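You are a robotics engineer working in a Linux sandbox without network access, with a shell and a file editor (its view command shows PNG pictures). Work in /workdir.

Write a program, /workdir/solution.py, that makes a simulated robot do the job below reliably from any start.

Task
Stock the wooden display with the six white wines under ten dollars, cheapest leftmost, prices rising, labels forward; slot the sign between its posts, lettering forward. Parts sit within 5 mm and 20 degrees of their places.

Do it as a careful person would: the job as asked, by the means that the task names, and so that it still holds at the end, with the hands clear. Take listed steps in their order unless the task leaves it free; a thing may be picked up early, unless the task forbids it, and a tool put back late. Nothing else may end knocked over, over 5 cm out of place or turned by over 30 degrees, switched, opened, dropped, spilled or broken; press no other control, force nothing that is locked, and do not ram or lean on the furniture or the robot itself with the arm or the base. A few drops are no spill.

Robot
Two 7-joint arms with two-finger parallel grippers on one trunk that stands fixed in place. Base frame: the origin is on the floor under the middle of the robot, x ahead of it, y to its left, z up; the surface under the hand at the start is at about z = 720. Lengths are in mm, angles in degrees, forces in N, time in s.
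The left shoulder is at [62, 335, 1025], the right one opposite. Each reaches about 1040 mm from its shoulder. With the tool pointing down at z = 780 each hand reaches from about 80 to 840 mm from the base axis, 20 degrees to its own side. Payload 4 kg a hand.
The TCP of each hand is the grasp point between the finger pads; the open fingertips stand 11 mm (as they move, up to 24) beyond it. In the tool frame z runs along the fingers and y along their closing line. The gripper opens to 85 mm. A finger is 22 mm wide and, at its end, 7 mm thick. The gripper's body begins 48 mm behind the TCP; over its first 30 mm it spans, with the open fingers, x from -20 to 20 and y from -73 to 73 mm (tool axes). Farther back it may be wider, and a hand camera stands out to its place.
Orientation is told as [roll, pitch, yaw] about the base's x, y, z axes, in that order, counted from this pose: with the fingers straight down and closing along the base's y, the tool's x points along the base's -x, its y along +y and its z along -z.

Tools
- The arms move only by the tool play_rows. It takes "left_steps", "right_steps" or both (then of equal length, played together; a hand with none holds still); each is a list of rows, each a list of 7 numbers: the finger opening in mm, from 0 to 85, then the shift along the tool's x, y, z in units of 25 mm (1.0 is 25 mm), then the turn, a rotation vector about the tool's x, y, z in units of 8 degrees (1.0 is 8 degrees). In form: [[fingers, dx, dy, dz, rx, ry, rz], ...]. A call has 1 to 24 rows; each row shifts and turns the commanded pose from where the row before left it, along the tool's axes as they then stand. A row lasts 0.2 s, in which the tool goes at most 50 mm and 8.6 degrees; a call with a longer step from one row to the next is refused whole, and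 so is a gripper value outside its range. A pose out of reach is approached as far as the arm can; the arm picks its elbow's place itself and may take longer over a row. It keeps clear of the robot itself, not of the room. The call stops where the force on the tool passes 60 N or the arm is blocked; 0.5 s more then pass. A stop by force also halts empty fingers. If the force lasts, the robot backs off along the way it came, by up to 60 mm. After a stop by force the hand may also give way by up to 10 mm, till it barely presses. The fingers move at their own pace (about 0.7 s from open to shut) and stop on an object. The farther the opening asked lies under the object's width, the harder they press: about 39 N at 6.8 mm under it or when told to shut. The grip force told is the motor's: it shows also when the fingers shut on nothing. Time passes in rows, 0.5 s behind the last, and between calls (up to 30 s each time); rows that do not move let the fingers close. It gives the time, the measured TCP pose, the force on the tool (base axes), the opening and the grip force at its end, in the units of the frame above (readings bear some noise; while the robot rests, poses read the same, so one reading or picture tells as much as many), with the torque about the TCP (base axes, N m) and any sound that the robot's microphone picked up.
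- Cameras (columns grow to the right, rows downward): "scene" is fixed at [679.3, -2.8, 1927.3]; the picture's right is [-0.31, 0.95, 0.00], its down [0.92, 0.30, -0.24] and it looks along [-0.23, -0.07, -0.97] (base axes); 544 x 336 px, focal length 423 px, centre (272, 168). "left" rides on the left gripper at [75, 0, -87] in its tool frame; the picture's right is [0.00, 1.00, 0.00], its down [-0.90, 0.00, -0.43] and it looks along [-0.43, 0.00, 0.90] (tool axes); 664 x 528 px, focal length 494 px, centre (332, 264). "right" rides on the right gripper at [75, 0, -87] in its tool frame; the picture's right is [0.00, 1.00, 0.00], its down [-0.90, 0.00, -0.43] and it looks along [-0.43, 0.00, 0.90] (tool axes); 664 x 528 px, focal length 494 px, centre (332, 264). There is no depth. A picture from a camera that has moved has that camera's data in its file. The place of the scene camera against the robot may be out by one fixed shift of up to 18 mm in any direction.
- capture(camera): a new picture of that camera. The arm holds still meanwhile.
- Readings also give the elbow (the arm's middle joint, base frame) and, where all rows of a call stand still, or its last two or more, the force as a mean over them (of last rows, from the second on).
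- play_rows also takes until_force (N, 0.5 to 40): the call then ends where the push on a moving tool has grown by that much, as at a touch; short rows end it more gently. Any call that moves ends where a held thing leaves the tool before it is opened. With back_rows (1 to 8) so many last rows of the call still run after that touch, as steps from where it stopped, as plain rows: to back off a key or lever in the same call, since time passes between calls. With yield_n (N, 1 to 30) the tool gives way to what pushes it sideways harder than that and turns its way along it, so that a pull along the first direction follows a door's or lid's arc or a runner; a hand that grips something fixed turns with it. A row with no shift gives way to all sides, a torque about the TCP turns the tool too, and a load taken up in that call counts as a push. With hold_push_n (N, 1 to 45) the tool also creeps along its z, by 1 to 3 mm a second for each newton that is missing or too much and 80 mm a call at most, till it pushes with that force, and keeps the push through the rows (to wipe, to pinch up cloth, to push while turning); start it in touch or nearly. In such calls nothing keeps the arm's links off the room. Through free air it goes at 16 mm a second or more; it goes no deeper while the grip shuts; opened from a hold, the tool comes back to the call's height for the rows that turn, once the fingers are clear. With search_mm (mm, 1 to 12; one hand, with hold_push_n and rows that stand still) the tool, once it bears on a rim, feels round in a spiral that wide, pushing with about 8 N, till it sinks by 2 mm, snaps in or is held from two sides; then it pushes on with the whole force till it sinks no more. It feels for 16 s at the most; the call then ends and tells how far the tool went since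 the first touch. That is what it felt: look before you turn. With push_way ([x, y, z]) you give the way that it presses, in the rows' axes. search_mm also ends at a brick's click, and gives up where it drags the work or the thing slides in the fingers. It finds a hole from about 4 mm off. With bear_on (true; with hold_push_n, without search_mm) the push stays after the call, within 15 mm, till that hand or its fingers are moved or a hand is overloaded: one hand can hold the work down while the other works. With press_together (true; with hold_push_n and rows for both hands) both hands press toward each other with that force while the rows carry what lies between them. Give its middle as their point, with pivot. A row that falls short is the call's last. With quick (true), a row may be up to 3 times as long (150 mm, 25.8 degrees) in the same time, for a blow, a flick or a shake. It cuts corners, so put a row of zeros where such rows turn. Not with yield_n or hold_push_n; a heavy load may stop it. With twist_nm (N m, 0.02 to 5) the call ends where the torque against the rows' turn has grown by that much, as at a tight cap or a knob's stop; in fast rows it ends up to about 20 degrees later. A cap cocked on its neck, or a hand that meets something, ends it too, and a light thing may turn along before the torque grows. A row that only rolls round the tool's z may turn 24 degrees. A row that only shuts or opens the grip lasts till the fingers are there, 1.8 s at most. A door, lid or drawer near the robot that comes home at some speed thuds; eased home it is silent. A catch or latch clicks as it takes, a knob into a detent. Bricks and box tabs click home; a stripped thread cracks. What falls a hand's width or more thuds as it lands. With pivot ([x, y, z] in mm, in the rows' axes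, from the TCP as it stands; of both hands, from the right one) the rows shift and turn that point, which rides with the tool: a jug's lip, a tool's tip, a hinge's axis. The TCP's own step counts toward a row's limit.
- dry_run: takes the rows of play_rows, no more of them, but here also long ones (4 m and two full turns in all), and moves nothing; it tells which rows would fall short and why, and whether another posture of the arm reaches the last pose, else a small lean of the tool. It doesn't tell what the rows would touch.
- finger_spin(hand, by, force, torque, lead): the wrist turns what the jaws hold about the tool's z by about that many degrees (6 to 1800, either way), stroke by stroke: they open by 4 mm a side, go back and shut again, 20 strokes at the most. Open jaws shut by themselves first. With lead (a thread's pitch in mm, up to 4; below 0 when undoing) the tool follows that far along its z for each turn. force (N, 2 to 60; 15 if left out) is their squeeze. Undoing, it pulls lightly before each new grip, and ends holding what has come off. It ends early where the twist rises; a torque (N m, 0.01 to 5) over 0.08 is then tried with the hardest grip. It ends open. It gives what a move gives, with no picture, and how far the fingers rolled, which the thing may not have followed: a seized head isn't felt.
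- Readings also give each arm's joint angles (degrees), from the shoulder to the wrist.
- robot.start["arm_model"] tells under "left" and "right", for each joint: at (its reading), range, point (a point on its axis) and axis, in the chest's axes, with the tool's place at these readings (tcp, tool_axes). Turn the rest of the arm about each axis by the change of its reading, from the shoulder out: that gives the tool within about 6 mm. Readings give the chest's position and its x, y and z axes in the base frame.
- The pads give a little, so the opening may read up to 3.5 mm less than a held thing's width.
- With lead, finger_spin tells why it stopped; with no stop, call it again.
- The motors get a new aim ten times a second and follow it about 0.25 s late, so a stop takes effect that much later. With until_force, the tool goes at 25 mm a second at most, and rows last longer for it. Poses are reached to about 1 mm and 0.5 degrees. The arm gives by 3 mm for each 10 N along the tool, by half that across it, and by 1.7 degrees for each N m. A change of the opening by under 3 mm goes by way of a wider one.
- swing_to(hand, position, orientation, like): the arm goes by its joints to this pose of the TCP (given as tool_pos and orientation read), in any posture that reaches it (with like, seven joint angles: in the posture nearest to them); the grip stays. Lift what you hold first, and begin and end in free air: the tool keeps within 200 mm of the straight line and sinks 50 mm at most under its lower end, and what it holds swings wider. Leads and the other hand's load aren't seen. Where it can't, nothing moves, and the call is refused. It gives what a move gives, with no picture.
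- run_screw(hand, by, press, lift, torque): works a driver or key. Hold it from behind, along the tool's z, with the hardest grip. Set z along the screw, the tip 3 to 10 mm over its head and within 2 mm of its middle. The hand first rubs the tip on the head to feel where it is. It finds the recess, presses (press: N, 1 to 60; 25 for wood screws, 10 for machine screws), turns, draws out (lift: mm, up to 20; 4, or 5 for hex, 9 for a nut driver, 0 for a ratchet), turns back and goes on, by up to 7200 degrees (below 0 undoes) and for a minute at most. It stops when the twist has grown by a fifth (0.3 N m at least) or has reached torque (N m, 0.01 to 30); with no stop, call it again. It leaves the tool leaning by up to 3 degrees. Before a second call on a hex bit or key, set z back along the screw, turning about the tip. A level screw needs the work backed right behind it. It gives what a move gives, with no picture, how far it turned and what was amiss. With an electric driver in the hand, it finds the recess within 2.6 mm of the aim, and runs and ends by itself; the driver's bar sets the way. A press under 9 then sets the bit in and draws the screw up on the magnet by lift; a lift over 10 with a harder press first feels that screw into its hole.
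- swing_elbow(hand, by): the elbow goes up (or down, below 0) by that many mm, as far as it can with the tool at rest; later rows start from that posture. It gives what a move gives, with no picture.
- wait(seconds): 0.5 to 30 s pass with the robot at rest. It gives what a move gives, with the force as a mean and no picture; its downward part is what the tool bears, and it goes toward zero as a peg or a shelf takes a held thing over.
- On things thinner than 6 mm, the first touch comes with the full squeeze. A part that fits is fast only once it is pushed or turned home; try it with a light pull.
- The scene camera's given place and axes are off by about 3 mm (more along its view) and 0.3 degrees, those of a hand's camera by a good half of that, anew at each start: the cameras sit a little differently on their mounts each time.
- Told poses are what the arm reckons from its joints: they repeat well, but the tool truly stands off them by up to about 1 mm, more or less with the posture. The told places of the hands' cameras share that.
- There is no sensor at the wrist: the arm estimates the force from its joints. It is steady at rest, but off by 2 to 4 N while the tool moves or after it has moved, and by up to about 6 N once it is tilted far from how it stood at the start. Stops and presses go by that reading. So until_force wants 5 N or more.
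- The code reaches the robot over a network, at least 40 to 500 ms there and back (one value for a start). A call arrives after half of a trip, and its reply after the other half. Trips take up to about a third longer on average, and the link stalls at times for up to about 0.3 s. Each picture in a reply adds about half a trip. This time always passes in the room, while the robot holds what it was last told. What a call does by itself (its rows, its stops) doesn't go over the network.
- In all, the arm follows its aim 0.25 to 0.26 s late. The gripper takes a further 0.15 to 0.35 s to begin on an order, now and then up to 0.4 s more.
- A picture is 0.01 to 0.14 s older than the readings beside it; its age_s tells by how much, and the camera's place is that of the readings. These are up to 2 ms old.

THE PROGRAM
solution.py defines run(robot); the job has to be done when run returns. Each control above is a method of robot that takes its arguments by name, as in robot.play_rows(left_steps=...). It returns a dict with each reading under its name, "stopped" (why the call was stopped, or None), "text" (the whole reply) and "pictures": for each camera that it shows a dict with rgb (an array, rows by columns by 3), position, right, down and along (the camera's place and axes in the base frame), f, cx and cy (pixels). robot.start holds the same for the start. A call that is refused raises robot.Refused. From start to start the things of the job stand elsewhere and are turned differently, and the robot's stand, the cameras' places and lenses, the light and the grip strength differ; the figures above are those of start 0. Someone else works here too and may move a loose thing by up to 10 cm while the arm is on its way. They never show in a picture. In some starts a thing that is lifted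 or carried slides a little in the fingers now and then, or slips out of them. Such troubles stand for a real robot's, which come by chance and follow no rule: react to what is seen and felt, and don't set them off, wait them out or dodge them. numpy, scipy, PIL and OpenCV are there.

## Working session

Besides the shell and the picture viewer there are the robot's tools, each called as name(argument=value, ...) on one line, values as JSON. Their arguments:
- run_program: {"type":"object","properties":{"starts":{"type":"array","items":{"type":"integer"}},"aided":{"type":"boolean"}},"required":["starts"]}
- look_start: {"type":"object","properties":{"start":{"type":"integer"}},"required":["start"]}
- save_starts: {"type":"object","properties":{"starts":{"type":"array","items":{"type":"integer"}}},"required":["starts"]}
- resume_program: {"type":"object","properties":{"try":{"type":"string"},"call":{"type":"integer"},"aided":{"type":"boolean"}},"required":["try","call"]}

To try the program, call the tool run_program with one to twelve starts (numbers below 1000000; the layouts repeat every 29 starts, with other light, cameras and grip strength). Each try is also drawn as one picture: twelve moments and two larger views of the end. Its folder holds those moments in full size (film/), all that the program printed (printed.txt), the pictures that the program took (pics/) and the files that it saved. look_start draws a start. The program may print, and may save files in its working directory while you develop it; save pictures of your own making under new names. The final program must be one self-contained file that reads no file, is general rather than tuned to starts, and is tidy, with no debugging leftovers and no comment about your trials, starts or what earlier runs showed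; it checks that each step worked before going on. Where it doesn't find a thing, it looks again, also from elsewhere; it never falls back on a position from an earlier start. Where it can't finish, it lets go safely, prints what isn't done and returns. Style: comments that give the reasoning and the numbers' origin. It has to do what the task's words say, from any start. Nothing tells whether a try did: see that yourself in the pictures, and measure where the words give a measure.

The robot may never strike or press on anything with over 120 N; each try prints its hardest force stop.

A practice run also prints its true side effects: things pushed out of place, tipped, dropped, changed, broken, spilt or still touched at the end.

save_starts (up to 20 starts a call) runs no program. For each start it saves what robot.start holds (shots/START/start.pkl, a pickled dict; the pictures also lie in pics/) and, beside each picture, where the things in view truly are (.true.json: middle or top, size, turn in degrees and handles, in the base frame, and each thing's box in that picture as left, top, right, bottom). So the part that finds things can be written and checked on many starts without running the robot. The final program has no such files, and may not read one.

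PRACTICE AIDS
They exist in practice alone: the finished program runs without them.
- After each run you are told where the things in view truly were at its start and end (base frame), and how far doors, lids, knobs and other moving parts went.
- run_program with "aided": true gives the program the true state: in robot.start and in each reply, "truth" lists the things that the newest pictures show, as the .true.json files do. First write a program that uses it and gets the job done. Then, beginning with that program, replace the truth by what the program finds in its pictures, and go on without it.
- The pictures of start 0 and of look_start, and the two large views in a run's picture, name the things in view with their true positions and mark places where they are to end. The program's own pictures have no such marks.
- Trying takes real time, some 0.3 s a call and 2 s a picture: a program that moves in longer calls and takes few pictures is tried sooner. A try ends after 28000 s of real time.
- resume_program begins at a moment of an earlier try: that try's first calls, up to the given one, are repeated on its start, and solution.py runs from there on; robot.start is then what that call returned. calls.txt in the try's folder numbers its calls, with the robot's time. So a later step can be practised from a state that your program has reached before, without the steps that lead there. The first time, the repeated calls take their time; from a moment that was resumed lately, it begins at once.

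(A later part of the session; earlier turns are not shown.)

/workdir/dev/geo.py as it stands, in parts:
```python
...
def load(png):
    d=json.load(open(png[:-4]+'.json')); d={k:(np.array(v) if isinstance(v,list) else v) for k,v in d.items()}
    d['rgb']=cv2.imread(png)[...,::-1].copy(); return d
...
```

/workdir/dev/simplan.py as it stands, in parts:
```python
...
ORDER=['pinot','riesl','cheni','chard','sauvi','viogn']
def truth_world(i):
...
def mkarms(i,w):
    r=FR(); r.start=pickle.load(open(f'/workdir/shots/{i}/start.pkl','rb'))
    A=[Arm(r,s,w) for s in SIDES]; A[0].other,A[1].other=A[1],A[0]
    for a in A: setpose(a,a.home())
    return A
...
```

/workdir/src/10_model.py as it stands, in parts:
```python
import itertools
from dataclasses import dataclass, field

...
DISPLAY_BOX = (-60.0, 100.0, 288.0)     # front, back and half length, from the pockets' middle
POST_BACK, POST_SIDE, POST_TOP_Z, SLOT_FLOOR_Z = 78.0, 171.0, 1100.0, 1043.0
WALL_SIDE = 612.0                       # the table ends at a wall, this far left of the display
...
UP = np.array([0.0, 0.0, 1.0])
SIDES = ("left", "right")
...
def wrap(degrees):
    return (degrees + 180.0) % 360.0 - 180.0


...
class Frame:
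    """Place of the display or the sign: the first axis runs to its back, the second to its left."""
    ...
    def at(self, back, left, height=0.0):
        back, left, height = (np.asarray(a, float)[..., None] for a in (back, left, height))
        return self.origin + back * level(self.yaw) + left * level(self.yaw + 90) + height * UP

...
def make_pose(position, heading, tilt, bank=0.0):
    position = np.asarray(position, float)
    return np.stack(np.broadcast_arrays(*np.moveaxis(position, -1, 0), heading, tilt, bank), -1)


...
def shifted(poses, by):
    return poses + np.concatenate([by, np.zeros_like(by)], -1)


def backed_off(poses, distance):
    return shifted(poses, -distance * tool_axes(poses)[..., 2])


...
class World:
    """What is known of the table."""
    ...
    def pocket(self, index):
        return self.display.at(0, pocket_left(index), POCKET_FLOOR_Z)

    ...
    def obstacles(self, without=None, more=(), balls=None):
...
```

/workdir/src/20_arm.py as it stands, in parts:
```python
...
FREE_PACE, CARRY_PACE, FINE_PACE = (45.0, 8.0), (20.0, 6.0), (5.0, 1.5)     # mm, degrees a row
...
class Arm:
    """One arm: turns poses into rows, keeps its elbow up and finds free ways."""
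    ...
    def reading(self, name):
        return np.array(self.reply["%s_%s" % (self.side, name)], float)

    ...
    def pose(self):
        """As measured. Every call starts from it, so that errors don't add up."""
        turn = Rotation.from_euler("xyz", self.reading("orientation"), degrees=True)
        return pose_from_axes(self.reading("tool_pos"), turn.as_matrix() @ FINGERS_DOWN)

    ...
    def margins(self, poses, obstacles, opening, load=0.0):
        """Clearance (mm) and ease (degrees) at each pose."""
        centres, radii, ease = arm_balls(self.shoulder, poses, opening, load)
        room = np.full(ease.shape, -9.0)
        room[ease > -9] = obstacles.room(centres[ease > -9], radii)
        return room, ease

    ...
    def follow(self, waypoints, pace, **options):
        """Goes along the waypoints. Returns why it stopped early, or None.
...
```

```bash
cd /workdir && cat dev/simplan.py dev/simrobot.py dev/t_x.py dev/data.py dev/mont.py tmp/t15.py tmp/t20.py; ls runs
```

```text
import sys,pickle,json,time,glob
src=''.join(open(f'/workdir/src/{n}').read() for n in ['10_model.py','20_arm.py','30_plan.py','35_views.py'])
exec(src)
ORDER=['pinot','riesl','cheni','chard','sauvi','viogn']
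def truth_world(i):
    T={}
    for c in ['scene','left','right']:
        for t in json.load(open(f'/workdir/shots/{i}/pics/000_{c}.true.json'))['things']: T[t['name'][:5]]=t
    s=np.array(T['chalk']['centre'][:2])
    for n,(x,y,yaw) in {'merlo':(-26,378,-76),'musca':(-26,-248,-114),'gamay':(-25,-506,-130),'semil':(165,487,-60)}.items():
        T.setdefault(n,{'centre':[s[0]+x,s[1]+y,868],'yaw':yaw})
    w=World(); w.names={}
    for n,t in T.items():
        if n=='chalk': continue
        b=Bottle(np.array([*t['centre'][:2],720.])-6*level(t['yaw']-90.),wrap(t['yaw']-90.)); w.bottles.append(b); w.names[n]=b
    w.sign=Frame(np.array([*s,726.]),0.); w.display=Frame(np.array([s[0]+210,s[1],0.]),0.); w.note_table()
    return w
class FR: pass
def setpose(a,p): a.reply={a.side+'_tool_pos':p[:3],a.side+'_orientation':Rotation.from_matrix(tool_axes(p)@FINGERS_DOWN).as_euler('xyz',True)}
def mkarms(i,w):
    r=FR(); r.start=pickle.load(open(f'/workdir/shots/{i}/start.pkl','rb'))
    A=[Arm(r,s,w) for s in SIDES]; A[0].other,A[1].other=A[1],A[0]
    for a in A: setpose(a,a.home())
    return A
if __name__=='__main__':
  for i in map(int,sys.argv[1:]):
    w=truth_world(i); A=mkarms(i,w); t0=time.time(); log=[]
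    todo={w.names[n]:k for k,n in enumerate(ORDER)}
    for it in range(14):
        if not todo: break
        M={b:Mover(w,A,b) for b in todo}
        P=[(M[b].plan_from_here(w.pocket(k),180.),b) for b,k in todo.items()]
        P=[p for p in P if p[0]]
        if P: m,b=min(P,key=lambda p:p[0].cost-600*(w.display.local(p[1].foot)[0]>60)); k=todo.pop(b); tag='D'
        else:
            for b,k in todo.items():
                m=M[b].plan_by_rest_spot(w.pocket(k),180.)
                if m: break
            tag='S'
            if not m: log.append('FAIL'); break
        ok=m.arm.way_to(backed_off(m.grip,APPROACH),85) is not None
        log.append(f"{tag}{k}{m.arm.side[0]} t{m.grip[4]:.0f} {m.grip[3]:.0f}>{m.carry[-1,3]:.0f} c{m.cost:.0f}{'' if ok else ' NOWAY'}")
        b.foot=m.goal; b.facing=m.facing
    print(i,'%.0fs'%(time.time()-t0),' | '.join(log))
"""Kinematic stand-in for the robot: least-norm IK, swing_elbow, swing_to."""
import sys
exec(open('/workdir/dev/simplan.py').read().split("if __name__")[0])
exec('class K'+open('/workdir/dev/iksim.py').read().split('class K')[1].split("if __name__")[0])
class Sim:
    def __init__(s,i,wall):
        s.start=pickle.load(open(f'/workdir/shots/{i}/start.pkl','rb')); s.K={a:K(s.start['arm_model'][a]) for a in SIDES}
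        s.q={a:s.K[a].at.copy() for a in SIDES}; s.wall=wall; s.ev=[]; s.n={'rows':0,'elbow':0,'to':0}; s.tag=''; s.worst=0
    def rep(s):
        r={'stopped':None}
        for a in SIDES:
            t,R,J,e=s.K[a].fk(s.q[a]); r[a+'_tool_pos']=t; r[a+'_orientation']=Rotation.from_matrix(R@FINGERS_DOWN).as_euler('xyz',True); r[a+'_elbow']=e; r[a+'_joint angles']=s.q[a].copy()
        return r
    def note(s,t):
        if (s.tag,t) not in s.ev: s.ev.append((s.tag,t))
    def play_rows(s,left_steps=None,right_steps=None,**k):
        a='left' if left_steps else 'right'; Kk=s.K[a]; t,R,_,_=Kk.fk(s.q[a]); s.n['rows']+=1
        for r in left_steps or right_steps:
            r=np.array(r); assert norm(r[1:4])*25<=50 and norm(r[4:])*8<=8.6,r
            d=R@r[1:4]*12.5
            for _ in range(2):
                t=t+d; R=R@Rotation.from_rotvec(r[4:]*4,degrees=True).as_matrix()
                p=pose_from_axes(t,R); s.q[a]=q=Kk.run(s.q[a],[p])[-1]
            e=Kk.fk(q)[3]; s.worst=max(s.worst,norm(e-posture(Kk.P[1],p)[0]))
            if e[1]+60>s.wall: s.note('WALL')
            for j in np.flatnonzero(abs(q)>[175,126,175,145,175,117,190]): s.note(f'{a[0]}J{j+1}')
        return s.rep()
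    def swing_elbow(s,hand,by):
        Kk=s.K[hand]; s.n['elbow']+=1; q=s.q[hand]; t,R,J,e=Kk.fk(q); p=pose_from_axes(t,R); m=posture(Kk.P[1],p)[0]
        for _ in range(150):
            t,R,J,e=Kk.fk(q)
            if norm(e-m)<35: break
            n=np.linalg.svd(J)[2][-1]*2
            if Kk.fk(q+n*.05)[3][2]<Kk.fk(q-n*.05)[3][2]: n=-n
            q2=Kk.run(q+n,[p],it=1)[-1]
            if (abs(q2)>[175,126,175,145,175,117,190]).any(): break
            q=q2
        s.q[hand]=q; return s.rep()
    def swing_to(s,hand,position,orientation,like):
        s.n['to']+=1; p=pose_from_axes(np.array(position),Rotation.from_euler('xyz',orientation,degrees=True).as_matrix()@FINGERS_DOWN)
        s.q[hand]=s.K[hand].run(like,[p],it=30)[-1]; return s.rep()
def job(i):
    w=truth_world(i); R=Sim(i,w.display.origin[1]+625); A=[Arm(R,s,w) for s in SIDES]; A[0].other,A[1].other=A[1],A[0]
    for a in A: a.swing_home()
    for a in A:
        R.tag='survey'
        for x,l,z,h,sl in SURVEY:
            if not a.go(camera_pose([x,w.display.origin[1]+l*a.outward,z],h*a.outward,sl)): R.note('noway')
        a.park()
    views=[]
    for n,b in w.names.items():
        V=tag_views(w,A,b,b.foot,b.facing)
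        if V: views.append((V[0][1].side,V[0][2][3],n,V))
    for _,_,n,V in sorted(views,key=lambda v:v[:2]):
        R.tag='tag '+n
        for _,a,p in V[:40:8]:
            a.other.park()
            if a.go(p): break
            R.note('noway')
    todo={w.names[n]:k for k,n in enumerate(ORDER)}; offs=[]
    while todo:
        M={b:Mover(w,A,b) for b in todo}
        P=[p for p in [(M[b].plan_from_here(w.pocket(k),180.),b) for b,k in todo.items()] if p[0]]
        if P: m,b=min(P,key=lambda p:p[0].cost-600*(w.display.local(p[1].foot)[0]>60))
        else:
            for b,k in todo.items():
                m=M[b].plan_by_rest_spot(w.pocket(k),180.)
                if m: break
        a=m.arm; R.tag='go%d'%todo[b]; a.other.park()
        if not a.go(backed_off(m.grip,APPROACH),NECK_OPENING): R.note('noway')
        R.tag='carry%d'%todo[b]; a.follow([m.grip],CARRY_PACE); offs.append(round(R.q[a.side][2])); a.opening=30; a.follow(m.carry,CARRY_PACE)
        a.follow([shifted(a.pose,-34*UP)],FINE_PACE); a.opening=62; a.follow([backed_off(a.pose,APPROACH)],CARRY_PACE)
        b.foot=m.goal; b.facing=m.facing
        if b.in_pocket: todo.pop(b)
    R.tag='end'
    for a in A: a.park()
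    print(i,R.n,'worst %.0f'%R.worst,offs,R.ev,flush=True)
if __name__=='__main__':
    for i in map(int,sys.argv[1:]): job(i)

def run(robot):
    import pickle
    robot.start['arm_model']=pickle.load(open('/workdir/shots/6/start.pkl','rb'))['arm_model']
    w=World(); A=[Arm(robot,s,w) for s in SIDES]; A[0].other,A[1].other=A[1],A[0]; a=A[1]; a.opening=0
    p=a.pose; print(p.round())
    for q in densify([p,[450,-100,1039,-10,15,0],[450,100,1039,40,15,0]],40,12)[1:]:
        a.follow([q],CARRY_PACE); t=[t for t in robot.capture(camera='right')['truth'] if t['name'][:5]=='chard'][0]
        print(a.reply['time_s'],a.reading('finger_gap'),a.reading('ft_force')[2],(t['centre']-a.pose[:3]).round(),t['tilt'],t['foot_top_z'],round(wrap(t['yaw']-a.pose[3])),a.reply['stopped'])
import pickle,glob,sys,json,numpy as np,cv2
sys.path.insert(0,'/workdir/dev')
from geo import load
def runs(pat='01[1245]'): return [d for d in sorted(glob.glob(f'/workdir/runs/{pat}_start*')) if glob.glob(d+'/shots.pkl')]
def shots(d,tags=None):
    P=sorted(glob.glob(d+'/pics/*.png'))[3:]; S=pickle.load(open(d+'/shots.pkl','rb')); out=[]
    for f,(cam,tag,truth,arms) in zip(P,S):
        if tags is None or tag.split()[0] in tags:
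            p=load(f); p.update(cam=cam,tag=tag,truth={t['name'][:5]:t for t in truth},arms=arms,file=f); out.append(p)
    return out
import cv2,numpy as np,sys
def mont(files,out,cols=3,rot=True,scale=1):
    ims=[cv2.imread(f) if isinstance(f,str) else f for f in files]
    if rot: ims=[cv2.rotate(i,cv2.ROTATE_180) if i.shape[0]==528 else i for i in ims]
    H=max(i.shape[0] for i in ims); W=max(i.shape[1] for i in ims)
    ims=[cv2.copyMakeBorder(i,0,H-i.shape[0],0,W-i.shape[1],cv2.BORDER_CONSTANT) for i in ims]
    while len(ims)%cols: ims.append(np.zeros_like(ims[0]))
    m=np.vstack([np.hstack(ims[r:r+cols]) for r in range(0,len(ims),cols)])
    if scale!=1: m=cv2.resize(m,None,fx=scale,fy=scale,interpolation=cv2.INTER_AREA if scale<1 else cv2.INTER_CUBIC)
    cv2.imwrite(out,m)
if __name__=='__main__': mont(sys.argv[3:],sys.argv[1],int(sys.argv[2]))
import sys; sys.path.insert(0,'dev')
from vis import *
M={}
for d in data.runs(sys.argv[1]):
    t0=time.time(); T=truth0(d); w,P,caps,mounts,pockets=analyse(d); M[d]=mounts; t1=time.time()
    find_bottles.info=[]; B=find_bottles(P,caps); t2=time.time(); S=find_sign(P); c=np.array(T['chalk']['centre'][:2])
    print(d[-11:],'disp',w.display.origin[:2]-c-[210,0],'%.2f'%w.display.yaw,[len(g) for g in pockets],'sign',S.origin[:2]-c,'%.2f %.2f'%(S.yaw,find_sign.info),len(B),'t %.0f %.0f %.0f'%(t1-t0,t2-t1,time.time()-t2))
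    got=set(); E=[]
    for b in B:
        n=min((n for n in T if n!='chalk'),key=lambda n:norm(axis(T[n])-b.foot)); e=norm(axis(T[n])-b.foot); f=wrap(b.facing-T[n]['yaw']+90); got.add(n)
        if e>2.5 or abs(f)>6 or b.white==(n in('merlo','gamay')): print('   BAD',n,b.foot,e,f,b.white)
    if len(got)<len(T)-1: print('   MISSED',set(T)-got-{'chalk'})
    I=[(min(norm(axis(t)-i[0]) for t in T.values())<5,)+i[1:] for i in find_bottles.info]
    print('   true min lead',min((round(i[3],2),i[1]) for i in I if i[0]),'false top',sorted([(round(float(i[3]),2),i[1],i[2],round(float(i[4]),2)) for i in I if not i[0]])[-3:])
pickle.dump(M,open('tmp/mounts.pkl','wb'))
import sys; sys.path.insert(0,'dev')
from vis import *
SH={'left':np.array([62,335,1025.]),'right':np.array([62,-335,1025.])}
def patch(p,foot):
    span=np.linspace(-32,32,17); pts=foot+275*UP+span[:,None]*level(0.)+span[:,None,None]*level(90.)
    t=p.tones(pts); t-=cv2.GaussianBlur(t,None,4); return unit(t.ravel())
same=[];diff=[];hid=[]
for d in data.runs('01[245]'):
    ref={}; T=truth0(d); cur=dict(T)
    for s in data.shots(d):
        if s['tag'].startswith('post'): n=s['tag'][5:]; cur[n]=s['truth'].get(n,cur[n]); ref.pop(n,None)
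        if s['cam']!='scene': continue
        p=Picture(s,np.zeros(6),1000); C=[];Rr=[]
        for sd in SIDES:
            c,r,_=arm_balls(SH[sd],s['arms'][sd][0],85.); el=posture(SH[sd],s['arms'][sd][0])[0]; C+=[*c,(el+SH[sd])/2]; Rr+=[*r,110]
        C=np.array(C);Rr=np.array(Rr)
        for n,t in cur.items():
            if n=='chalk': continue
            f=axis(t); u=unit(p.eye-f-275*UP); h=(norm(np.cross(C-f-275*UP,u))-Rr).min()<40 or not p.shows(f+275*UP,15); hid.append(h)
            if h: continue
            q=patch(p,f)
            if n in ref:
                same.append(q@ref[n]); diff.append(patch(p,f+np.random.uniform(20,100)*level(np.random.uniform(0,360)))@ref[n])
                if same[-1]<.7: print(d[-11:],s['tag'],n,'%.2f'%same[-1])
            ref[n]=q
print(np.mean(hid),len(same),np.percentile(same,[0,1,5,50]),np.percentile(diff,[50,95,99,100]))
002_start1
003_start0
004_start0
005_start0
006_start0
007_start0
008_start0
008_start1
008_start2
008_start3
008_start4
008_start5
009_start0
010_start0
011_start10
011_start11
011_start16
011_start5
011_start6
011_start7
012_start16
013_start16
014_start5
015_start11
015_start14
015_start17
015_start35
015_start39
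015_start42
015_start48
015_start7
016_start35
```

```bash
cd /workdir && sed -n 78,92p runs/015_start14/calls.txt | cut -c1-400; grep -n -A22 "LOST" runs/015_start14/printed.txt | head -30; cat runs/015_start14/log.txt | cut -c1-260 | head -40
```

```text
78 132.3 s play_rows
79 133.8 s swing_elbow
80 133.9 s capture
81 134.0 s capture
82 135.5 s play_rows
83 137.1 s play_rows
84 137.1 s capture
85 139.0 s play_rows
86 140.9 s play_rows
87 141.0 s capture
88 142.7 s wait
89 142.8 s capture
90 144.8 s play_rows
91 146.2 s play_rows
92 146.3 s capture
2:!! LOST viogn stopped in row 7 (right hand): the held thing left the tool; the commanded pose is now the measured one 0.0
3-!! CHANGED viogn [ 680. -312.  720.] 102 -> [ 685. -301.  720.] 101 0 [720.0, 1016.0] shot 32
4-!! SLID pinot carried dev [ 0.   1.1 -7. ] dyaw -3 tilt 0 z [770.0, 1066.0] 29.1 shot 48
5-!! SLID sauvi carried dev [ 1.2  0.7 -5.1] dyaw 3 tilt 0 z [770.0, 1066.0] 29.6 shot 68
6-left 0 [0, 0, 0, 0, 0, 0, 0]
viogn right [ 680. -312.  983.    0.   15.    0.] -> [ 525.  -60. 1039.   78.   15.    0.]
   grip t 137.1 gap 29.6 Fz 0.1 el 65 [18. 29.] dev [0. 0. 0.] dyaw 0 tilt 0 z [720.0, 1016.0] 
   lift t 139.0 gap 29.6 Fz -4.5 el 61 [17. 30.]  
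   carried t 140.9 gap 0.0 Fz -0.1 el 52 [23. 26.] dev [ -4.6 -93.4 -60.2] dyaw -15 tilt 0 z [720.0, 1016.0] stopped in row 7 (right hand): the held thing left the tool; the commanded pose is now the measured one
time_s: 140.9
left_tool_pos: [450.1, 533.0, 1249.7]
left_orientation: [-0.3, 25.0, -179.8]
left_ft_force: [0.9, -0.8, -0.1]
left_torque: [0.04, 0.17, 0.03]
left_finger_gap: 85.3
left_gripper_force: 0.0
left_joint angles: [-30.1, 3.3, 8.7, 71.0, -15.5, 85.7, 36.8]
left_elbow: [78.8, 347.0, 1445.1]
right_tool_pos: [689.3, -207.0, 1043.7]
right_orientation: [0.3, 14.9, -165.7]
right_ft_force: [-0.2, -0.4, -0.1]
right_torque: [0.13, -0.06, 0.2]
right_finger_gap: 0.0
right_gripper_force: 24.5
right_joint angles: [23.0, 37.1, 26.5, 58.6, -19.0, 72.8, 14.2]
right_elbow: [298.0, -235.2, 1359.1]
right joints allow a turn about the tool's z of: [210.0, -180.0]
chest position: [0.2, 0.2, 1024.8]
chest axes: [[1.0, 0.0001, 0.0], [-0.0001, 1.0, -0.0002], [0.0, 0.0002, 1.0]]
stopped in row 7 (right hand): the held thing left the tool; the commanded pose is now the measured one
time_s: 142.7
left_tool_pos: [450.3, 532.6, 1249.8]
left_orientation: [-0.3, 25.0, -179.9]
left_ft_force: [0.9, -1.1, 0.8]
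left_mean force: [0.73, -0.99, 0.66]
left_torque: [-0.04, 0.18, 0.06]
left_finger_gap: 85.3
left_gripper_force: 0.1
left_joint angles: [-30.1, 3.3, 8.7, 70.9, -15.6, 85.8, 36.9]
left_elbow: [78.8, 347.0, 1445.1]
right_tool_pos: [689.6, -208.5, 1043.9]
right_orientation: [0.4, 14.9, -165.9]
right_ft_force: [-0.3, -0.9, 0.0]
right_mean force: [-0.57, -0.85, -0.05]
right_torque: [0.11, -0.09, 0.2]
```

```bash
cd /workdir && cat > dev/t_x.py <<'EOF'

def run(robot):
    import pickle
    robot.start['arm_model']=pickle.load(open('/workdir/shots/14/start.pkl','rb'))['arm_model']
    w=World(); A=[Arm(robot,s,w) for s in SIDES]; A[0].other,A[1].other=A[1],A[0]; a=A[1]; a.opening=0
    w.display=Frame(np.array([525,165,0.]),0.)
    def rep():
        t=[t for t in robot.capture(camera='right')['truth'] if t['name'][:5]=='viogn'][0]
        print(a.reply['time_s'],a.pose.round(),a.reading('finger_gap'),a.reading('ft_force'),(t['centre']-a.pose[:3]).round(),t['tilt'],t['foot_top_z'],round(wrap(t['yaw']-a.pose[3])),a.reply['stopped'])
    p=a.pose; rep()
    a.follow([shifted(p,30*UP)],(10,3)); rep()
    a.follow([[689,-207,1013,14,15,0],[689,-150,1013,24,15,0]],CARRY_PACE); rep()
    a.reply=robot.wait(seconds=1); rep()
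EOF
cat src/10_model.py src/20_arm.py dev/t_x.py > solution.py
```

```text
(no output)
```

resume_program(try="015_start14", call=84, aided=true)

```text
start 14: the program ran to its end; ended at 143 s after 7 calls; force stops 0; side effects: deal wine is still touched; picture: runs/017_start14/film.png
truly, at the start (base frame, mm): pinot gris bottle middle [305.0, 672.0, 868.0], turned -8.0 degrees; riesling bottle middle [548.0, -183.0, 868.0], turned 134.0 degrees; chenin blanc bottle middle [333.0, -207.0, 868.0], turned 132.0 degrees; chardonnay bottle middle [351.0, 418.0, 868.0], turned 120.0 degrees; sauvignon blanc bottle middle [673.0, 336.0, 868.0], turned 146.0 degrees; viognier bottle middle [679.0, -306.0, 868.0], turned -168.0 degrees; chalkboard sign middle [315.0, 165.0, 773.0], turned -90.0 degrees; muscadet bottle middle [289.0, -83.0, 868.0], turned -114.0 degrees; merlot bottle middle [289.0, 543.0, 868.0], turned -76.0 degrees; semillon bottle middle [480.0, 652.0, 868.0], turned -60.0 degrees
truly, at the end (base frame, mm): pinot gris bottle middle [305.0, 672.0, 868.0], turned -8.0 degrees; riesling bottle middle [548.0, -183.0, 868.0], turned 134.0 degrees; chenin blanc bottle middle [333.0, -207.0, 868.0], turned 132.0 degrees; chardonnay bottle middle [351.0, 418.0, 868.0], turned 120.0 degrees; sauvignon blanc bottle middle [673.0, 336.0, 868.0], turned 146.0 degrees; viognier bottle middle [682.0, -188.0, 871.0], turned -145.0 degrees; chalkboard sign middle [315.0, 165.0, 773.0], turned -90.0 degrees; semillon bottle middle [480.0, 652.0, 868.0], turned -60.0 degrees; muscadet bottle middle [289.0, -83.0, 868.0], turned -114.0 degrees; merlot bottle middle [289.0, 543.0, 868.0], turned -76.0 degrees
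137.1 [ 680. -312.  983.   -0.   15.    0.] 29.6 [-0.4 -2.3 -0.1] [  -1.    6. -115.] 0 [720.0, 1016.0] -168 None
138.8 [ 680. -311. 1018.    0.   15.    0.] 31.2 [-0.4  1.   4.2] [  -2.    8. -150.] 0 [720.0, 1016.0] -169 None
141.4 [ 689. -154. 1009.   24.   14.   -3.] 35.1 [ 1.1 -4.4  2.7] [  -7.  -34. -138.] 17 [713.0, 1029.0] -169 None
143.1 [ 690. -155. 1010.   24.   14.   -2.] 35.1 [ 0.6 -5.   1.9] [  -8.  -33. -138.] 17 [713.0, 1029.0] -169 None
```

```bash
cd /workdir && sed -n 93,112p runs/015_start14/calls.txt | tr '\n' ';'; grep -v "^left_\|^right_\|^chest\|^time_s" runs/015_start14/log.txt | cut -c1-170 | head -24; grep -h " lift " runs/015*/log.txt | awk '{print $7}' | tr '\n' ' '
```

```text
93 148.7 s play_rows;94 149.6 s play_rows;95 149.7 s capture;96 154.7 s play_rows;97 155.7 s play_rows;98 155.8 s capture;99 155.9 s capture;100 157.3 s play_rows;101 158.9 s play_rows;102 159.0 s capture;103 161.6 s play_rows;104 165.9 s play_rows;105 166.0 s capture;106 167.0 s play_rows;107 169.4 s play_rows;108 171.6 s play_rows;109 172.9 s play_rows;110 173.0 s capture;111 178.2 s play_rows;112 179.2 s play_rows;viogn right [ 680. -312.  983.    0.   15.    0.] -> [ 525.  -60. 1039.   78.   15.    0.]
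   grip t 137.1 gap 29.6 Fz 0.1 el 65 [18. 29.] dev [0. 0. 0.] dyaw 0 tilt 0 z [720.0, 1016.0] 
   lift t 139.0 gap 29.6 Fz -4.5 el 61 [17. 30.]  
   carried t 140.9 gap 0.0 Fz -0.1 el 52 [23. 26.] dev [ -4.6 -93.4 -60.2] dyaw -15 tilt 0 z [720.0, 1016.0] stopped in row 7 (right hand): the held thing left the tool; 
right joints allow a turn about the tool's z of: [210.0, -180.0]
stopped in row 7 (right hand): the held thing left the tool; the commanded pose is now the measured one
!! CHANGED viogn [ 680. -312.  720.] 102 -> [ 685. -301.  720.] 101 0 [720.0, 1016.0] shot 32
viogn right [ 685. -301.  983.    0.   15.    0.] -> [ 525.  -60. 1039.   79.   15.    0.]
   grip t 158.9 gap 29.9 Fz 0.3 el 64 [18. 29.] dev [-0.   0.7 -0. ] dyaw 0 tilt 0 z [720.0, 1016.0] 
   lift t 161.6 gap 29.9 Fz -12.3 el 62 [19. 31.]  
   carried t 165.9 gap 29.9 Fz -12.8 el 11 [27.  7.] dev [-0.6  0.3 -0.4] dyaw 0 tilt 0 z [777.0, 1074.0] 
   try [0. 0.] [0.7 0. ] [ 1.3 -1. ] 737.6
   down t 169.4 gap 29.9 Fz -10.6 el 13 [28.  8.]  
chard left [ 346.  415.  983. -120.    0.    0.] -> [ 525.  120. 1039.   30.    0.    0.]
   grip t 187.1 gap 29.1 Fz 0.5 el 4 [-22.  -6.] dev [-0.1  0.1 -0. ] dyaw 0 tilt 0 z [720.0, 1016.0] 
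   lift t 189.0 gap 29.1 Fz -11.4 el 2 [-22.  -6.]  
   carried t 195.5 gap 29.1 Fz -11.7 el 6 [23. -2.] dev [ 0.5  0.5 -1.8] dyaw -3 tilt 0 z [774.0, 1070.0] 
   try [0. 0.] [-1.2  0.4] [-1.2  0.8] 740.3
   down t 198.9 gap 29.1 Fz -10.3 el 6 [23. -2.]  
pinot left [306. 678. 983.   0.   0.   0.] -> [ 525.  390. 1039.  -82.    0.    0.]
   grip t 213.3 gap 29.1 Fz 0.0 el 33 [-39.  22.] dev [ 0.   0.7 -0. ] dyaw 0 tilt 0 z [720.0, 1016.0] 
   lift t 215.2 gap 29.1 Fz -10.9 el 29 [-39.  22.]  
   carried t 220.6 gap 29.1 Fz -10.5 el 12 [-10.  -5.] dev [ 0.   1.1 -7. ] dyaw -3 tilt 0 z [770.0, 1066.0] 
   try [0. 0.] [-0.6  0.2] [0.4 0.5] 745.3
-13.9 -11.3 -13.2 -11.7 -9.9 -13.6 -4.5 -12.3 -11.4 -10.9 -12.8 -11.4 -10.2 -11.7 -12.3 -11.6 -11.3 -13.4 -9.1 -10.4 -9.9 -13.5 -12.4 -13.8 -12.0 -12.5 -12.2 -13.9 -12.5 -12.3 -12.1 -13.7 -13.1 -12.9 -13.1 -12.4 -13.3 -12.8 -12.1 -14.2 -11.2 -13.3 -12.7 -12.9 -15.4 -14.2 -13.5 -12.9 -14.2 
```

```bash
cd /workdir && cat > dev/t_x.py <<'EOF'

def run(robot):
    import pickle
    robot.start['arm_model']=pickle.load(open('/workdir/shots/14/start.pkl','rb'))['arm_model']
    w=World(); A=[Arm(robot,s,w) for s in SIDES]; A[0].other,A[1].other=A[1],A[0]; a=A[1]; a.opening=0
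    w.display=Frame(np.array([525,165,0.]),0.)
    def rep():
        t=[t for t in robot.capture(camera='right')['truth'] if t['name'][:5]=='viogn'][0]
        print(a.reply['time_s'],a.pose.round(),a.reading('finger_gap'),a.reading('ft_force'),(t['centre']-a.pose[:3]).round(),t['tilt'],t['foot_top_z'],round(wrap(t['yaw']-a.pose[3])),a.reply['stopped'])
    p=a.pose; rep()
    a.follow([[689,-200,1013,30,15,0],[640,-200,1013,70,15,0],[689,-260,1013,0,15,0]],CARRY_PACE,until_force=7); rep()
    a.follow([[689,-290,987,0,15,0]],CARRY_PACE); rep()
    a.follow([[689,-170,975,0,15,0]],CARRY_PACE,until_force=7); rep()
EOF
cat src/10_model.py src/20_arm.py dev/t_x.py > solution.py
```

```text
(no output)
```

resume_program(try="015_start14", call=103, aided=true)

```text
start 14: the program ran to its end; ended at 181 s after 7 calls; force stops 0; side effects: none; picture: runs/018_start14/film.png
truly, at the start (base frame, mm): pinot gris bottle middle [305.0, 672.0, 868.0], turned -8.0 degrees; riesling bottle middle [548.0, -183.0, 868.0], turned 134.0 degrees; chenin blanc bottle middle [333.0, -207.0, 868.0], turned 132.0 degrees; chardonnay bottle middle [351.0, 418.0, 868.0], turned 120.0 degrees; sauvignon blanc bottle middle [673.0, 336.0, 868.0], turned 146.0 degrees; viognier bottle middle [679.0, -306.0, 868.0], turned -168.0 degrees; chalkboard sign middle [315.0, 165.0, 773.0], turned -90.0 degrees; muscadet bottle middle [289.0, -83.0, 868.0], turned -114.0 degrees; merlot bottle middle [289.0, 543.0, 868.0], turned -76.0 degrees; semillon bottle middle [480.0, 652.0, 868.0], turned -60.0 degrees
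truly, at the end (base frame, mm): pinot gris bottle middle [305.0, 672.0, 868.0], turned -8.0 degrees; riesling bottle middle [548.0, -183.0, 868.0], turned 134.0 degrees; chenin blanc bottle middle [333.0, -207.0, 868.0], turned 132.0 degrees; chardonnay bottle middle [351.0, 418.0, 868.0], turned 120.0 degrees; sauvignon blanc bottle middle [673.0, 336.0, 868.0], turned 146.0 degrees; viognier bottle middle [533.0, -50.0, 795.0], turned -98.0 degrees; chalkboard sign middle [315.0, 165.0, 773.0], turned -90.0 degrees; muscadet bottle middle [289.0, -83.0, 868.0], turned -114.0 degrees; semillon bottle middle [480.0, 652.0, 868.0], turned -60.0 degrees; merlot bottle middle [289.0, 543.0, 868.0], turned -76.0 degrees
164.6 [ 6.300e+02 -1.280e+02  1.048e+03  5.500e+01  1.600e+01 -1.000e+00] 0.0 [ 1.  -0.5 -1.1] [ -97.   78. -253.] 86 [728.0, 861.0] -153 None
174.2 [ 689. -260. 1012.    0.   15.   -0.] 0.0 [-0.2 -0.2 -0.6] [-156.  210. -217.] 86 [728.0, 861.0] -98 None
175.4 [ 689. -290.  988.    0.   15.   -0.] 0.0 [-0.1 -0.1  0.5] [-156.  240. -193.] 86 [728.0, 861.0] -98 None
180.9 [ 690. -170.  976.    0.   15.    0.] 0.0 [ 0.9 -1.7 -0.3] [-157.  120. -181.] 86 [728.0, 861.0] -98 None
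```

```bash
cd /workdir && cat runs/018_start14/calls.txt | tail -32 | tr '\n' ';'; echo; cat runs/017_start14/calls.txt | tail -12 | tr '\n' ';'; head -3 runs/015_start14/calls.txt; ls runs/018_start14 runs/018_start14/pics
```

```text
79 133.8 s swing_elbow;80 133.9 s capture;81 134.0 s capture;82 135.5 s play_rows;83 137.1 s play_rows;84 137.1 s capture;85 139.0 s play_rows;86 143.1 s play_rows;87 143.2 s capture;88 144.8 s wait;89 144.9 s capture;90 147.0 s play_rows;91 148.3 s play_rows;92 148.4 s capture;93 150.2 s play_rows;94 151.1 s play_rows;95 151.2 s capture;96 156.9 s play_rows;97 158.1 s play_rows;98 158.2 s capture;99 158.3 s capture;100 159.9 s play_rows;101 162.6 s play_rows;102 162.7 s capture;103 164.6 s play_rows;104 164.6 s capture;105 174.2 s play_rows;106 174.3 s capture;107 175.4 s play_rows;108 175.5 s capture;109 180.9 s play_rows;110 181.0 s capture;
80 133.9 s capture;81 134.0 s capture;82 135.5 s play_rows;83 137.1 s play_rows;84 137.1 s capture;85 137.3 s capture;86 138.8 s play_rows;87 138.9 s capture;88 141.4 s play_rows;89 141.5 s capture;90 143.1 s wait;91 143.2 s capture;1 1.5 s play_rows
2 2.9 s swing_elbow
3 4.1 s play_rows
runs/018_start14:
calls.txt
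film
film.png
pics
printed.txt
solution.py

runs/018_start14/pics:
128_right.json
128_right.png
131_right.json
131_right.png
133_right.json
133_right.png
135_right.json
135_right.png
```

View /workdir/runs/018_start14/film.png

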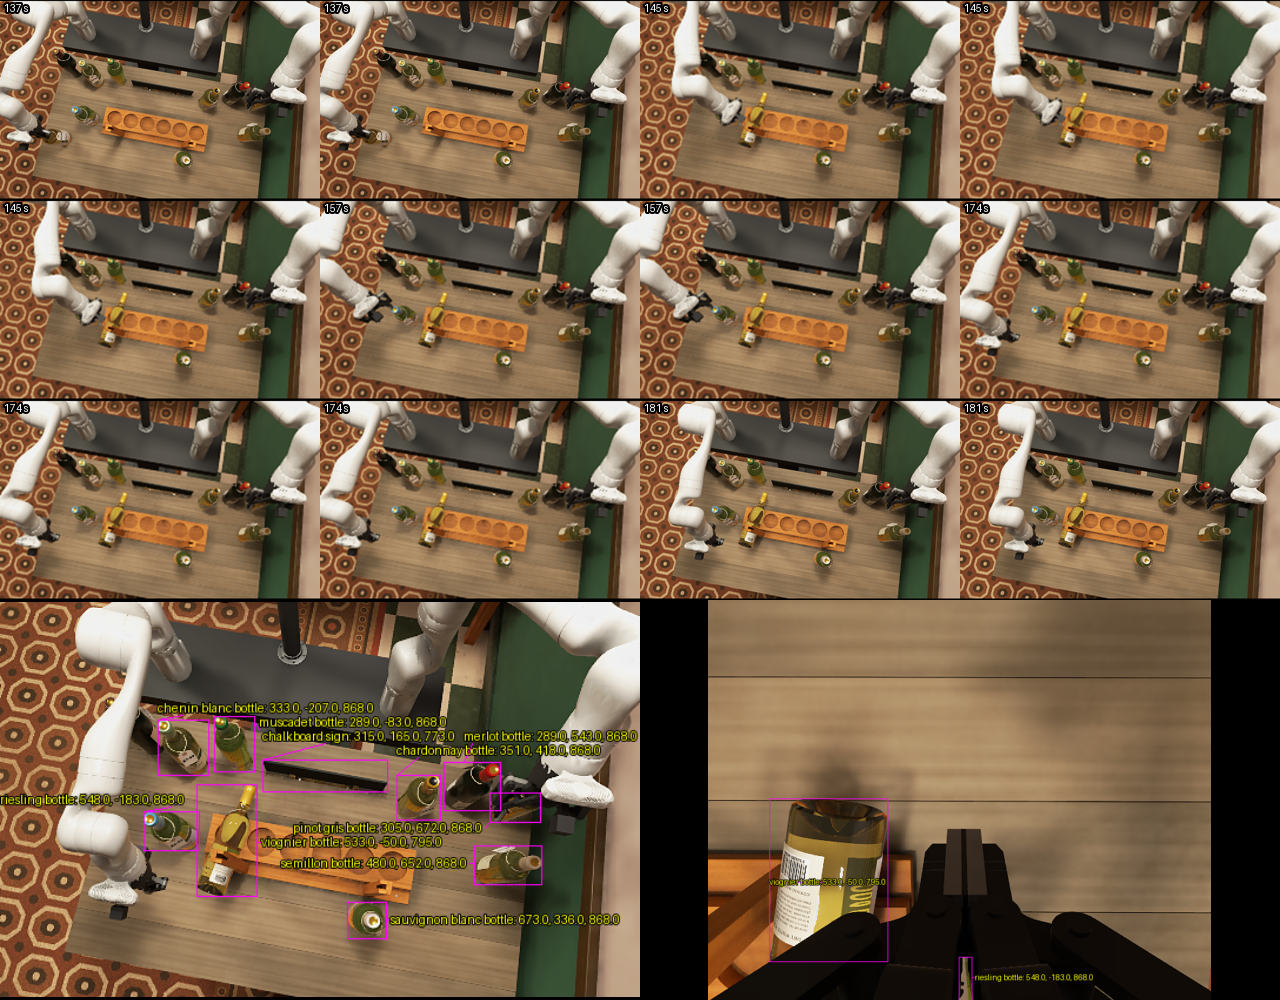

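```bash
cd /workdir && cat > dev/t_x.py <<'EOF'

def run(robot):
    import pickle
    np.set_printoptions(suppress=True)
    robot.start['arm_model']=pickle.load(open('/workdir/shots/14/start.pkl','rb'))['arm_model']
    w=World(); A=[Arm(robot,s,w) for s in SIDES]; A[0].other,A[1].other=A[1],A[0]; a=A[1]; a.opening=0
    w.display=Frame(np.array([525,165,0.]),0.)
    def rep():
        t=[t for t in robot.capture(camera='right')['truth'] if t['name'][:5]=='viogn'][0]
        print(a.reply['time_s'],a.pose.round(),a.reading('finger_gap'),a.reading('ft_force'),(t['centre']-a.pose[:3]).round(),t['tilt'],t['foot_top_z'],round(wrap(t['yaw']-a.pose[3])),a.reply['stopped'])
    p=a.pose
    a.follow([shifted(p,25*UP)],(15,3)); rep()
    if a.reading('ft_force')[2]>-7: return
    st=a.follow([[689,-170,1008,30,15,0],[689,-300,1008,0,15,0]],CARRY_PACE,until_force=7); rep()
    if a.reading('ft_force')[2]>-7: return
    a.follow([[689,-290,987,0,15,0]],CARRY_PACE); rep()
    a.follow([[689,-170,975,0,15,0]],CARRY_PACE,until_force=7); rep()
EOF
cat src/10_model.py src/20_arm.py dev/t_x.py > solution.py
```

```text
(no output)
```

resume_program(try="015_start14", call=84, aided=true)

```text
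start 14: the program ran to its end; ended at 140 s after 4 calls; force stops 0; side effects: none; picture: runs/019_start14/film.png
truly, at the start (base frame, mm): pinot gris bottle middle [305.0, 672.0, 868.0], turned -8.0 degrees; riesling bottle middle [548.0, -183.0, 868.0], turned 134.0 degrees; chenin blanc bottle middle [333.0, -207.0, 868.0], turned 132.0 degrees; chardonnay bottle middle [351.0, 418.0, 868.0], turned 120.0 degrees; sauvignon blanc bottle middle [673.0, 336.0, 868.0], turned 146.0 degrees; viognier bottle middle [679.0, -306.0, 868.0], turned -168.0 degrees; chalkboard sign middle [315.0, 165.0, 773.0], turned -90.0 degrees; muscadet bottle middle [289.0, -83.0, 868.0], turned -114.0 degrees; merlot bottle middle [289.0, 543.0, 868.0], turned -76.0 degrees; semillon bottle middle [480.0, 652.0, 868.0], turned -60.0 degrees
truly, at the end (base frame, mm): pinot gris bottle middle [305.0, 672.0, 868.0], turned -8.0 degrees; riesling bottle middle [548.0, -183.0, 868.0], turned 134.0 degrees; chenin blanc bottle middle [333.0, -207.0, 868.0], turned 132.0 degrees; chardonnay bottle middle [351.0, 418.0, 868.0], turned 120.0 degrees; sauvignon blanc bottle middle [673.0, 336.0, 868.0], turned 146.0 degrees; viognier bottle middle [676.0, -289.0, 868.0], turned -165.0 degrees; chalkboard sign middle [315.0, 165.0, 773.0], turned -90.0 degrees; gamay bottle middle [290.0, -341.0, 868.0], turned -130.0 degrees; semillon bottle middle [480.0, 652.0, 868.0], turned -60.0 degrees; merlot bottle middle [289.0, 543.0, 868.0], turned -76.0 degrees
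138.2 [ 680. -311. 1004.   -0.   15.    0.] 29.6 [  0.6   0.  -13.2] [  -3.    7. -113.] 0 [743.0, 1039.0] -168 None
139.7 [ 681. -299. 1011.    2.   15.    0.] 35.1 [0.9 1.3 2.3] [  -5.   10. -143.] 0 [720.0, 1016.0] -167 stopped in row 1 (right hand): the force on the tool changed by as much as was asked; the commanded pose now lies on the row's line, as far along as the tool got
```

```bash
cd /workdir && cat > dev/t_x.py <<'EOF'

def run(robot):
    import pickle
    np.set_printoptions(suppress=True)
    robot.start['arm_model']=pickle.load(open('/workdir/shots/14/start.pkl','rb'))['arm_model']
    w=World(); A=[Arm(robot,s,w) for s in SIDES]; A[0].other,A[1].other=A[1],A[0]; a=A[1]; a.opening=0
    w.display=Frame(np.array([525,165,0.]),0.)
    def rep():
        t=[t for t in robot.capture(camera='right')['truth'] if t['name'][:5]=='viogn'][0]
        print(a.reply['time_s'],a.pose.round(),a.reading('finger_gap'),a.reading('gripper_force'),a.reading('ft_force'),(t['centre']-a.pose[:3]).round(),t['tilt'],t['foot_top_z'],round(wrap(t['yaw']-a.pose[3])),(a.reply['stopped'] or '')[:90])
    p=a.pose
    a.follow([shifted(p,25*UP)],(15,3)); rep()
    if a.reading('ft_force')[2]<-7:
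        st=a.follow([[689,-170,1008,30,15,0],[689,-300,1008,0,15,0]],CARRY_PACE,until_force=7); rep()
    a.reply=robot.wait(seconds=1.5); rep()
    a.follow([shifted(a.pose,20*UP)],(10,3)); rep()
    st=a.follow([[689,-170,1030,30,15,0],[689,-300,1030,0,15,0]],CARRY_PACE,until_force=7); rep()
EOF
cat src/10_model.py src/20_arm.py dev/t_x.py > solution.py
```

```text
(no output)
```

resume_program(try="015_start14", call=84, aided=true)

```text
start 14: the program ran to its end; ended at 155 s after 10 calls; force stops 0; side effects: deal wine is still touched; picture: runs/020_start14/film.png
truly, at the start (base frame, mm): pinot gris bottle middle [305.0, 672.0, 868.0], turned -8.0 degrees; riesling bottle middle [548.0, -183.0, 868.0], turned 134.0 degrees; chenin blanc bottle middle [333.0, -207.0, 868.0], turned 132.0 degrees; chardonnay bottle middle [351.0, 418.0, 868.0], turned 120.0 degrees; sauvignon blanc bottle middle [673.0, 336.0, 868.0], turned 146.0 degrees; viognier bottle middle [679.0, -306.0, 868.0], turned -168.0 degrees; chalkboard sign middle [315.0, 165.0, 773.0], turned -90.0 degrees; muscadet bottle middle [289.0, -83.0, 868.0], turned -114.0 degrees; merlot bottle middle [289.0, 543.0, 868.0], turned -76.0 degrees; semillon bottle middle [480.0, 652.0, 868.0], turned -60.0 degrees
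truly, at the end (base frame, mm): pinot gris bottle middle [305.0, 672.0, 868.0], turned -8.0 degrees; riesling bottle middle [548.0, -183.0, 868.0], turned 134.0 degrees; chenin blanc bottle middle [333.0, -207.0, 868.0], turned 132.0 degrees; chardonnay bottle middle [351.0, 418.0, 868.0], turned 120.0 degrees; sauvignon blanc bottle middle [673.0, 336.0, 868.0], turned 146.0 degrees; viognier bottle middle [684.0, -293.0, 889.0], turned -167.0 degrees; chalkboard sign middle [315.0, 165.0, 773.0], turned -90.0 degrees; semillon bottle middle [480.0, 652.0, 868.0], turned -60.0 degrees; gamay bottle middle [290.0, -341.0, 868.0], turned -130.0 degrees; merlot bottle middle [289.0, 543.0, 868.0], turned -76.0 degrees
138.2 [ 680. -311. 1004.   -0.   15.    0.] 29.6 31.3 [  0.6   0.  -13.2] [  -3.    7. -113.] 0 [743.0, 1039.0] -168 
139.7 [ 681. -299. 1011.    2.   15.    0.] 35.1 0.4 [0.9 1.3 2.3] [  -5.   10. -143.] 0 [720.0, 1016.0] -167 stopped in row 1 (right hand): the force on the tool changed by as much as was asked; the 
142.0 [ 681. -299. 1010.    2.   15.    0.] 29.6 31.5 [-0.1  2.3  2.4] [  -5.    8. -142.] 1 [720.0, 1017.0] -167 
144.2 [ 681. -300. 1028.    2.   15.    0.] 29.1 31.9 [  0.   -0.4 -12.3] [  -5.    7. -140.] 0 [739.0, 1036.0] -167 
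155.2 [ 689. -300. 1031.    0.   15.    0.] 29.1 32.0 [  0.1   0.3 -12.9] [  -5.    7. -142.] 0 [741.0, 1037.0] -167
```

```bash
cd /workdir && sed -i 's/POST_BACK, POST_SIDE, POST_TOP_Z, SLOT_FLOOR_Z = 78.0, 171.0/POST_BACK, POST_SIDE, POST_TOP_Z, SLOT_FLOOR_Z = 75.0, 170.0/; s/from dataclasses import dataclass, field/from dataclasses import dataclass/' src/10_model.py && cat > tmp/s1.py <<'EOF'
import sys; sys.argv=['x']
exec(open('/workdir/dev/simplan.py').read().split("if __name__")[0])
np.set_printoptions(suppress=True,linewidth=170,precision=1)
for i in range(20):
    w=truth_world(i); A=mkarms(i,w)
    for k,n in enumerate(ORDER): w.names[n].foot=w.pocket(k); w.names[n].facing=180.
    res=[]
    for a in A:
        ob=a.obstacles(w.sign)
        for h in (90,-90):
          for off in (-80,-40,0,40,80):
            for t in range(0,61,5):
                g=make_pose(w.sign.at(0,off,83),h,t)
                P=np.array([g,backed_off(g,50),shifted(g,60*UP)]); r1,e1=a.margins(P,ob,40.)
                for b in (0,3,6,9):
                    bb=b*(-1 if h>0 else 1)
                    P=make_pose(w.display.at(75,off,np.array([1043,1120])+83),h,t,bb); r2,e2=a.margins(P,ob,40.)
                    res.append((a.side[0],h,off,t,b,min(r1.min(),r2.min()),e1.min(),e2.min()))
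    out=[]
    for b in (0,3,6,9):
      for offs in ((0,),(-80,-40,0,40,80)):
        R=[r for r in res if r[4]==b and r[2] in offs]
        r=max(R,key=lambda r:min(r[5]-8,r[6],r[7])); 
        if b in (0,6): out.append('%s h%d o%d t%d b%d room%.0f e%.0f/%.0f'%r)
    print(i,w.display.origin[:2],' | '.join(out))
EOF
python tmp/s1.py
```

```text
0 [575.  15.] l h-90 o0 t40 b0 room65 e-2/-0 | l h-90 o0 t40 b0 room65 e-2/-0 | l h-90 o0 t35 b6 room65 e9/8 | l h-90 o0 t35 b6 room65 e9/8
1 [575. -35.] l h-90 o0 t45 b0 room64 e-7/8 | l h-90 o40 t40 b0 room52 e-2/2 | r h90 o0 t35 b6 room19 e6/12 | l h-90 o40 t35 b6 room60 e9/9
2 [525. -35.] l h-90 o0 t35 b0 room65 e3/12 | r h90 o40 t30 b0 room64 e6/6 | l h-90 o0 t30 b6 room64 e9/16 | r h90 o80 t30 b6 room56 e10/13
3 [525.  15.] r h90 o0 t30 b0 room45 e7/5 | r h90 o40 t35 b0 room52 e6/9 | r h90 o0 t25 b6 room63 e9/11 | r h90 o80 t35 b6 room55 e12/14
4 [575. -35.] l h-90 o0 t45 b0 room64 e-6/4 | l h-90 o40 t40 b0 room52 e-1/-4 | r h90 o0 t35 b6 room19 e6/12 | r h90 o-40 t30 b6 room18 e8/8
5 [625. -85.] l h90 o0 t0 b0 room-9 e20/-14 | l h90 o-80 t0 b0 room-9 e15/-14 | l h90 o0 t0 b6 room-9 e20/-14 | l h-90 o-40 t60 b6 room34 e-8/-4
6 [575. -85.] r h90 o0 t35 b0 room19 e2/-4 | r h90 o80 t40 b0 room53 e-1/-2 | r h90 o0 t30 b6 room45 e7/9 | r h90 o0 t30 b6 room45 e7/9
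7 [525. -35.] l h-90 o0 t35 b0 room65 e4/10 | r h90 o40 t30 b0 room64 e6/8 | l h-90 o0 t30 b6 room64 e10/14 | l h-90 o-40 t35 b6 room65 e10/16
8 [525.  65.] r h90 o0 t35 b0 room19 e7/7 | r h90 o0 t35 b0 room19 e7/7 | r h90 o0 t30 b6 room45 e11/11 | r h90 o40 t35 b6 room52 e13/12
9 [525.  65.] r h90 o0 t35 b0 room19 e8/5 | r h90 o0 t35 b0 room19 e8/5 | r h90 o0 t30 b6 room45 e11/10 | r h90 o40 t35 b6 room52 e13/11
10 [575.  65.] l h-90 o0 t40 b0 room65 e-6/8 | l h-90 o40 t35 b0 room60 e1/0 | l h-90 o0 t30 b6 room64 e8/7 | l h-90 o0 t30 b6 room64 e8/7
11 [575.  65.] l h-90 o0 t40 b0 room65 e-4/4 | l h-90 o-40 t40 b0 room65 e-2/-2 | l h-90 o0 t35 b6 room65 e5/12 | l h-90 o-40 t35 b6 room65 e8/8
12 [575. -35.] l h-90 o0 t45 b0 room64 e-5/3 | l h-90 o80 t40 b0 room31 e-3/3 | r h90 o0 t35 b6 room19 e6/12 | r h90 o-40 t30 b6 room18 e8/8
13 [525. -35.] r h90 o0 t25 b0 room63 e5/4 | r h90 o40 t30 b0 room64 e6/8 | l h-90 o0 t30 b6 room64 e9/17 | r h90 o80 t30 b6 room56 e10/15
14 [525. 165.] l h-90 o0 t20 b0 room63 e-2/1 | l h-90 o-80 t25 b0 room58 e1/6 | l h-90 o0 t5 b6 room62 e4/3 | l h-90 o-80 t15 b6 room58 e6/8
15 [575. -35.] l h-90 o0 t45 b0 room64 e-5/3 | l h-90 o80 t40 b0 room32 e-3/3 | r h90 o0 t35 b6 room19 e7/11 | r h90 o0 t35 b6 room19 e7/11
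16 [575. -35.] l h-90 o0 t45 b0 room64 e-6/5 | l h-90 o40 t40 b0 room52 e-1/-2 | r h90 o0 t35 b6 room19 e7/11 | r h90 o-40 t30 b6 room18 e8/8
17 [575. -35.] l h-90 o0 t45 b0 room64 e-6/6 | l h-90 o40 t40 b0 room52 e-1/-1 | r h90 o0 t35 b6 room19 e7/10 | l h-90 o40 t35 b6 room60 e9/8
18 [525.  65.] r h90 o0 t35 b0 room19 e7/6 | r h90 o0 t35 b0 room19 e7/6 | r h90 o0 t30 b6 room45 e11/11 | r h90 o40 t35 b6 room52 e13/12
19 [575.  65.] l h-90 o0 t40 b0 room65 e-5/6 | l h-90 o80 t35 b0 room56 e0/-1 | l h-90 o0 t30 b6 room64 e9/5 | l h-90 o-40 t35 b6 room65 e8/9
```

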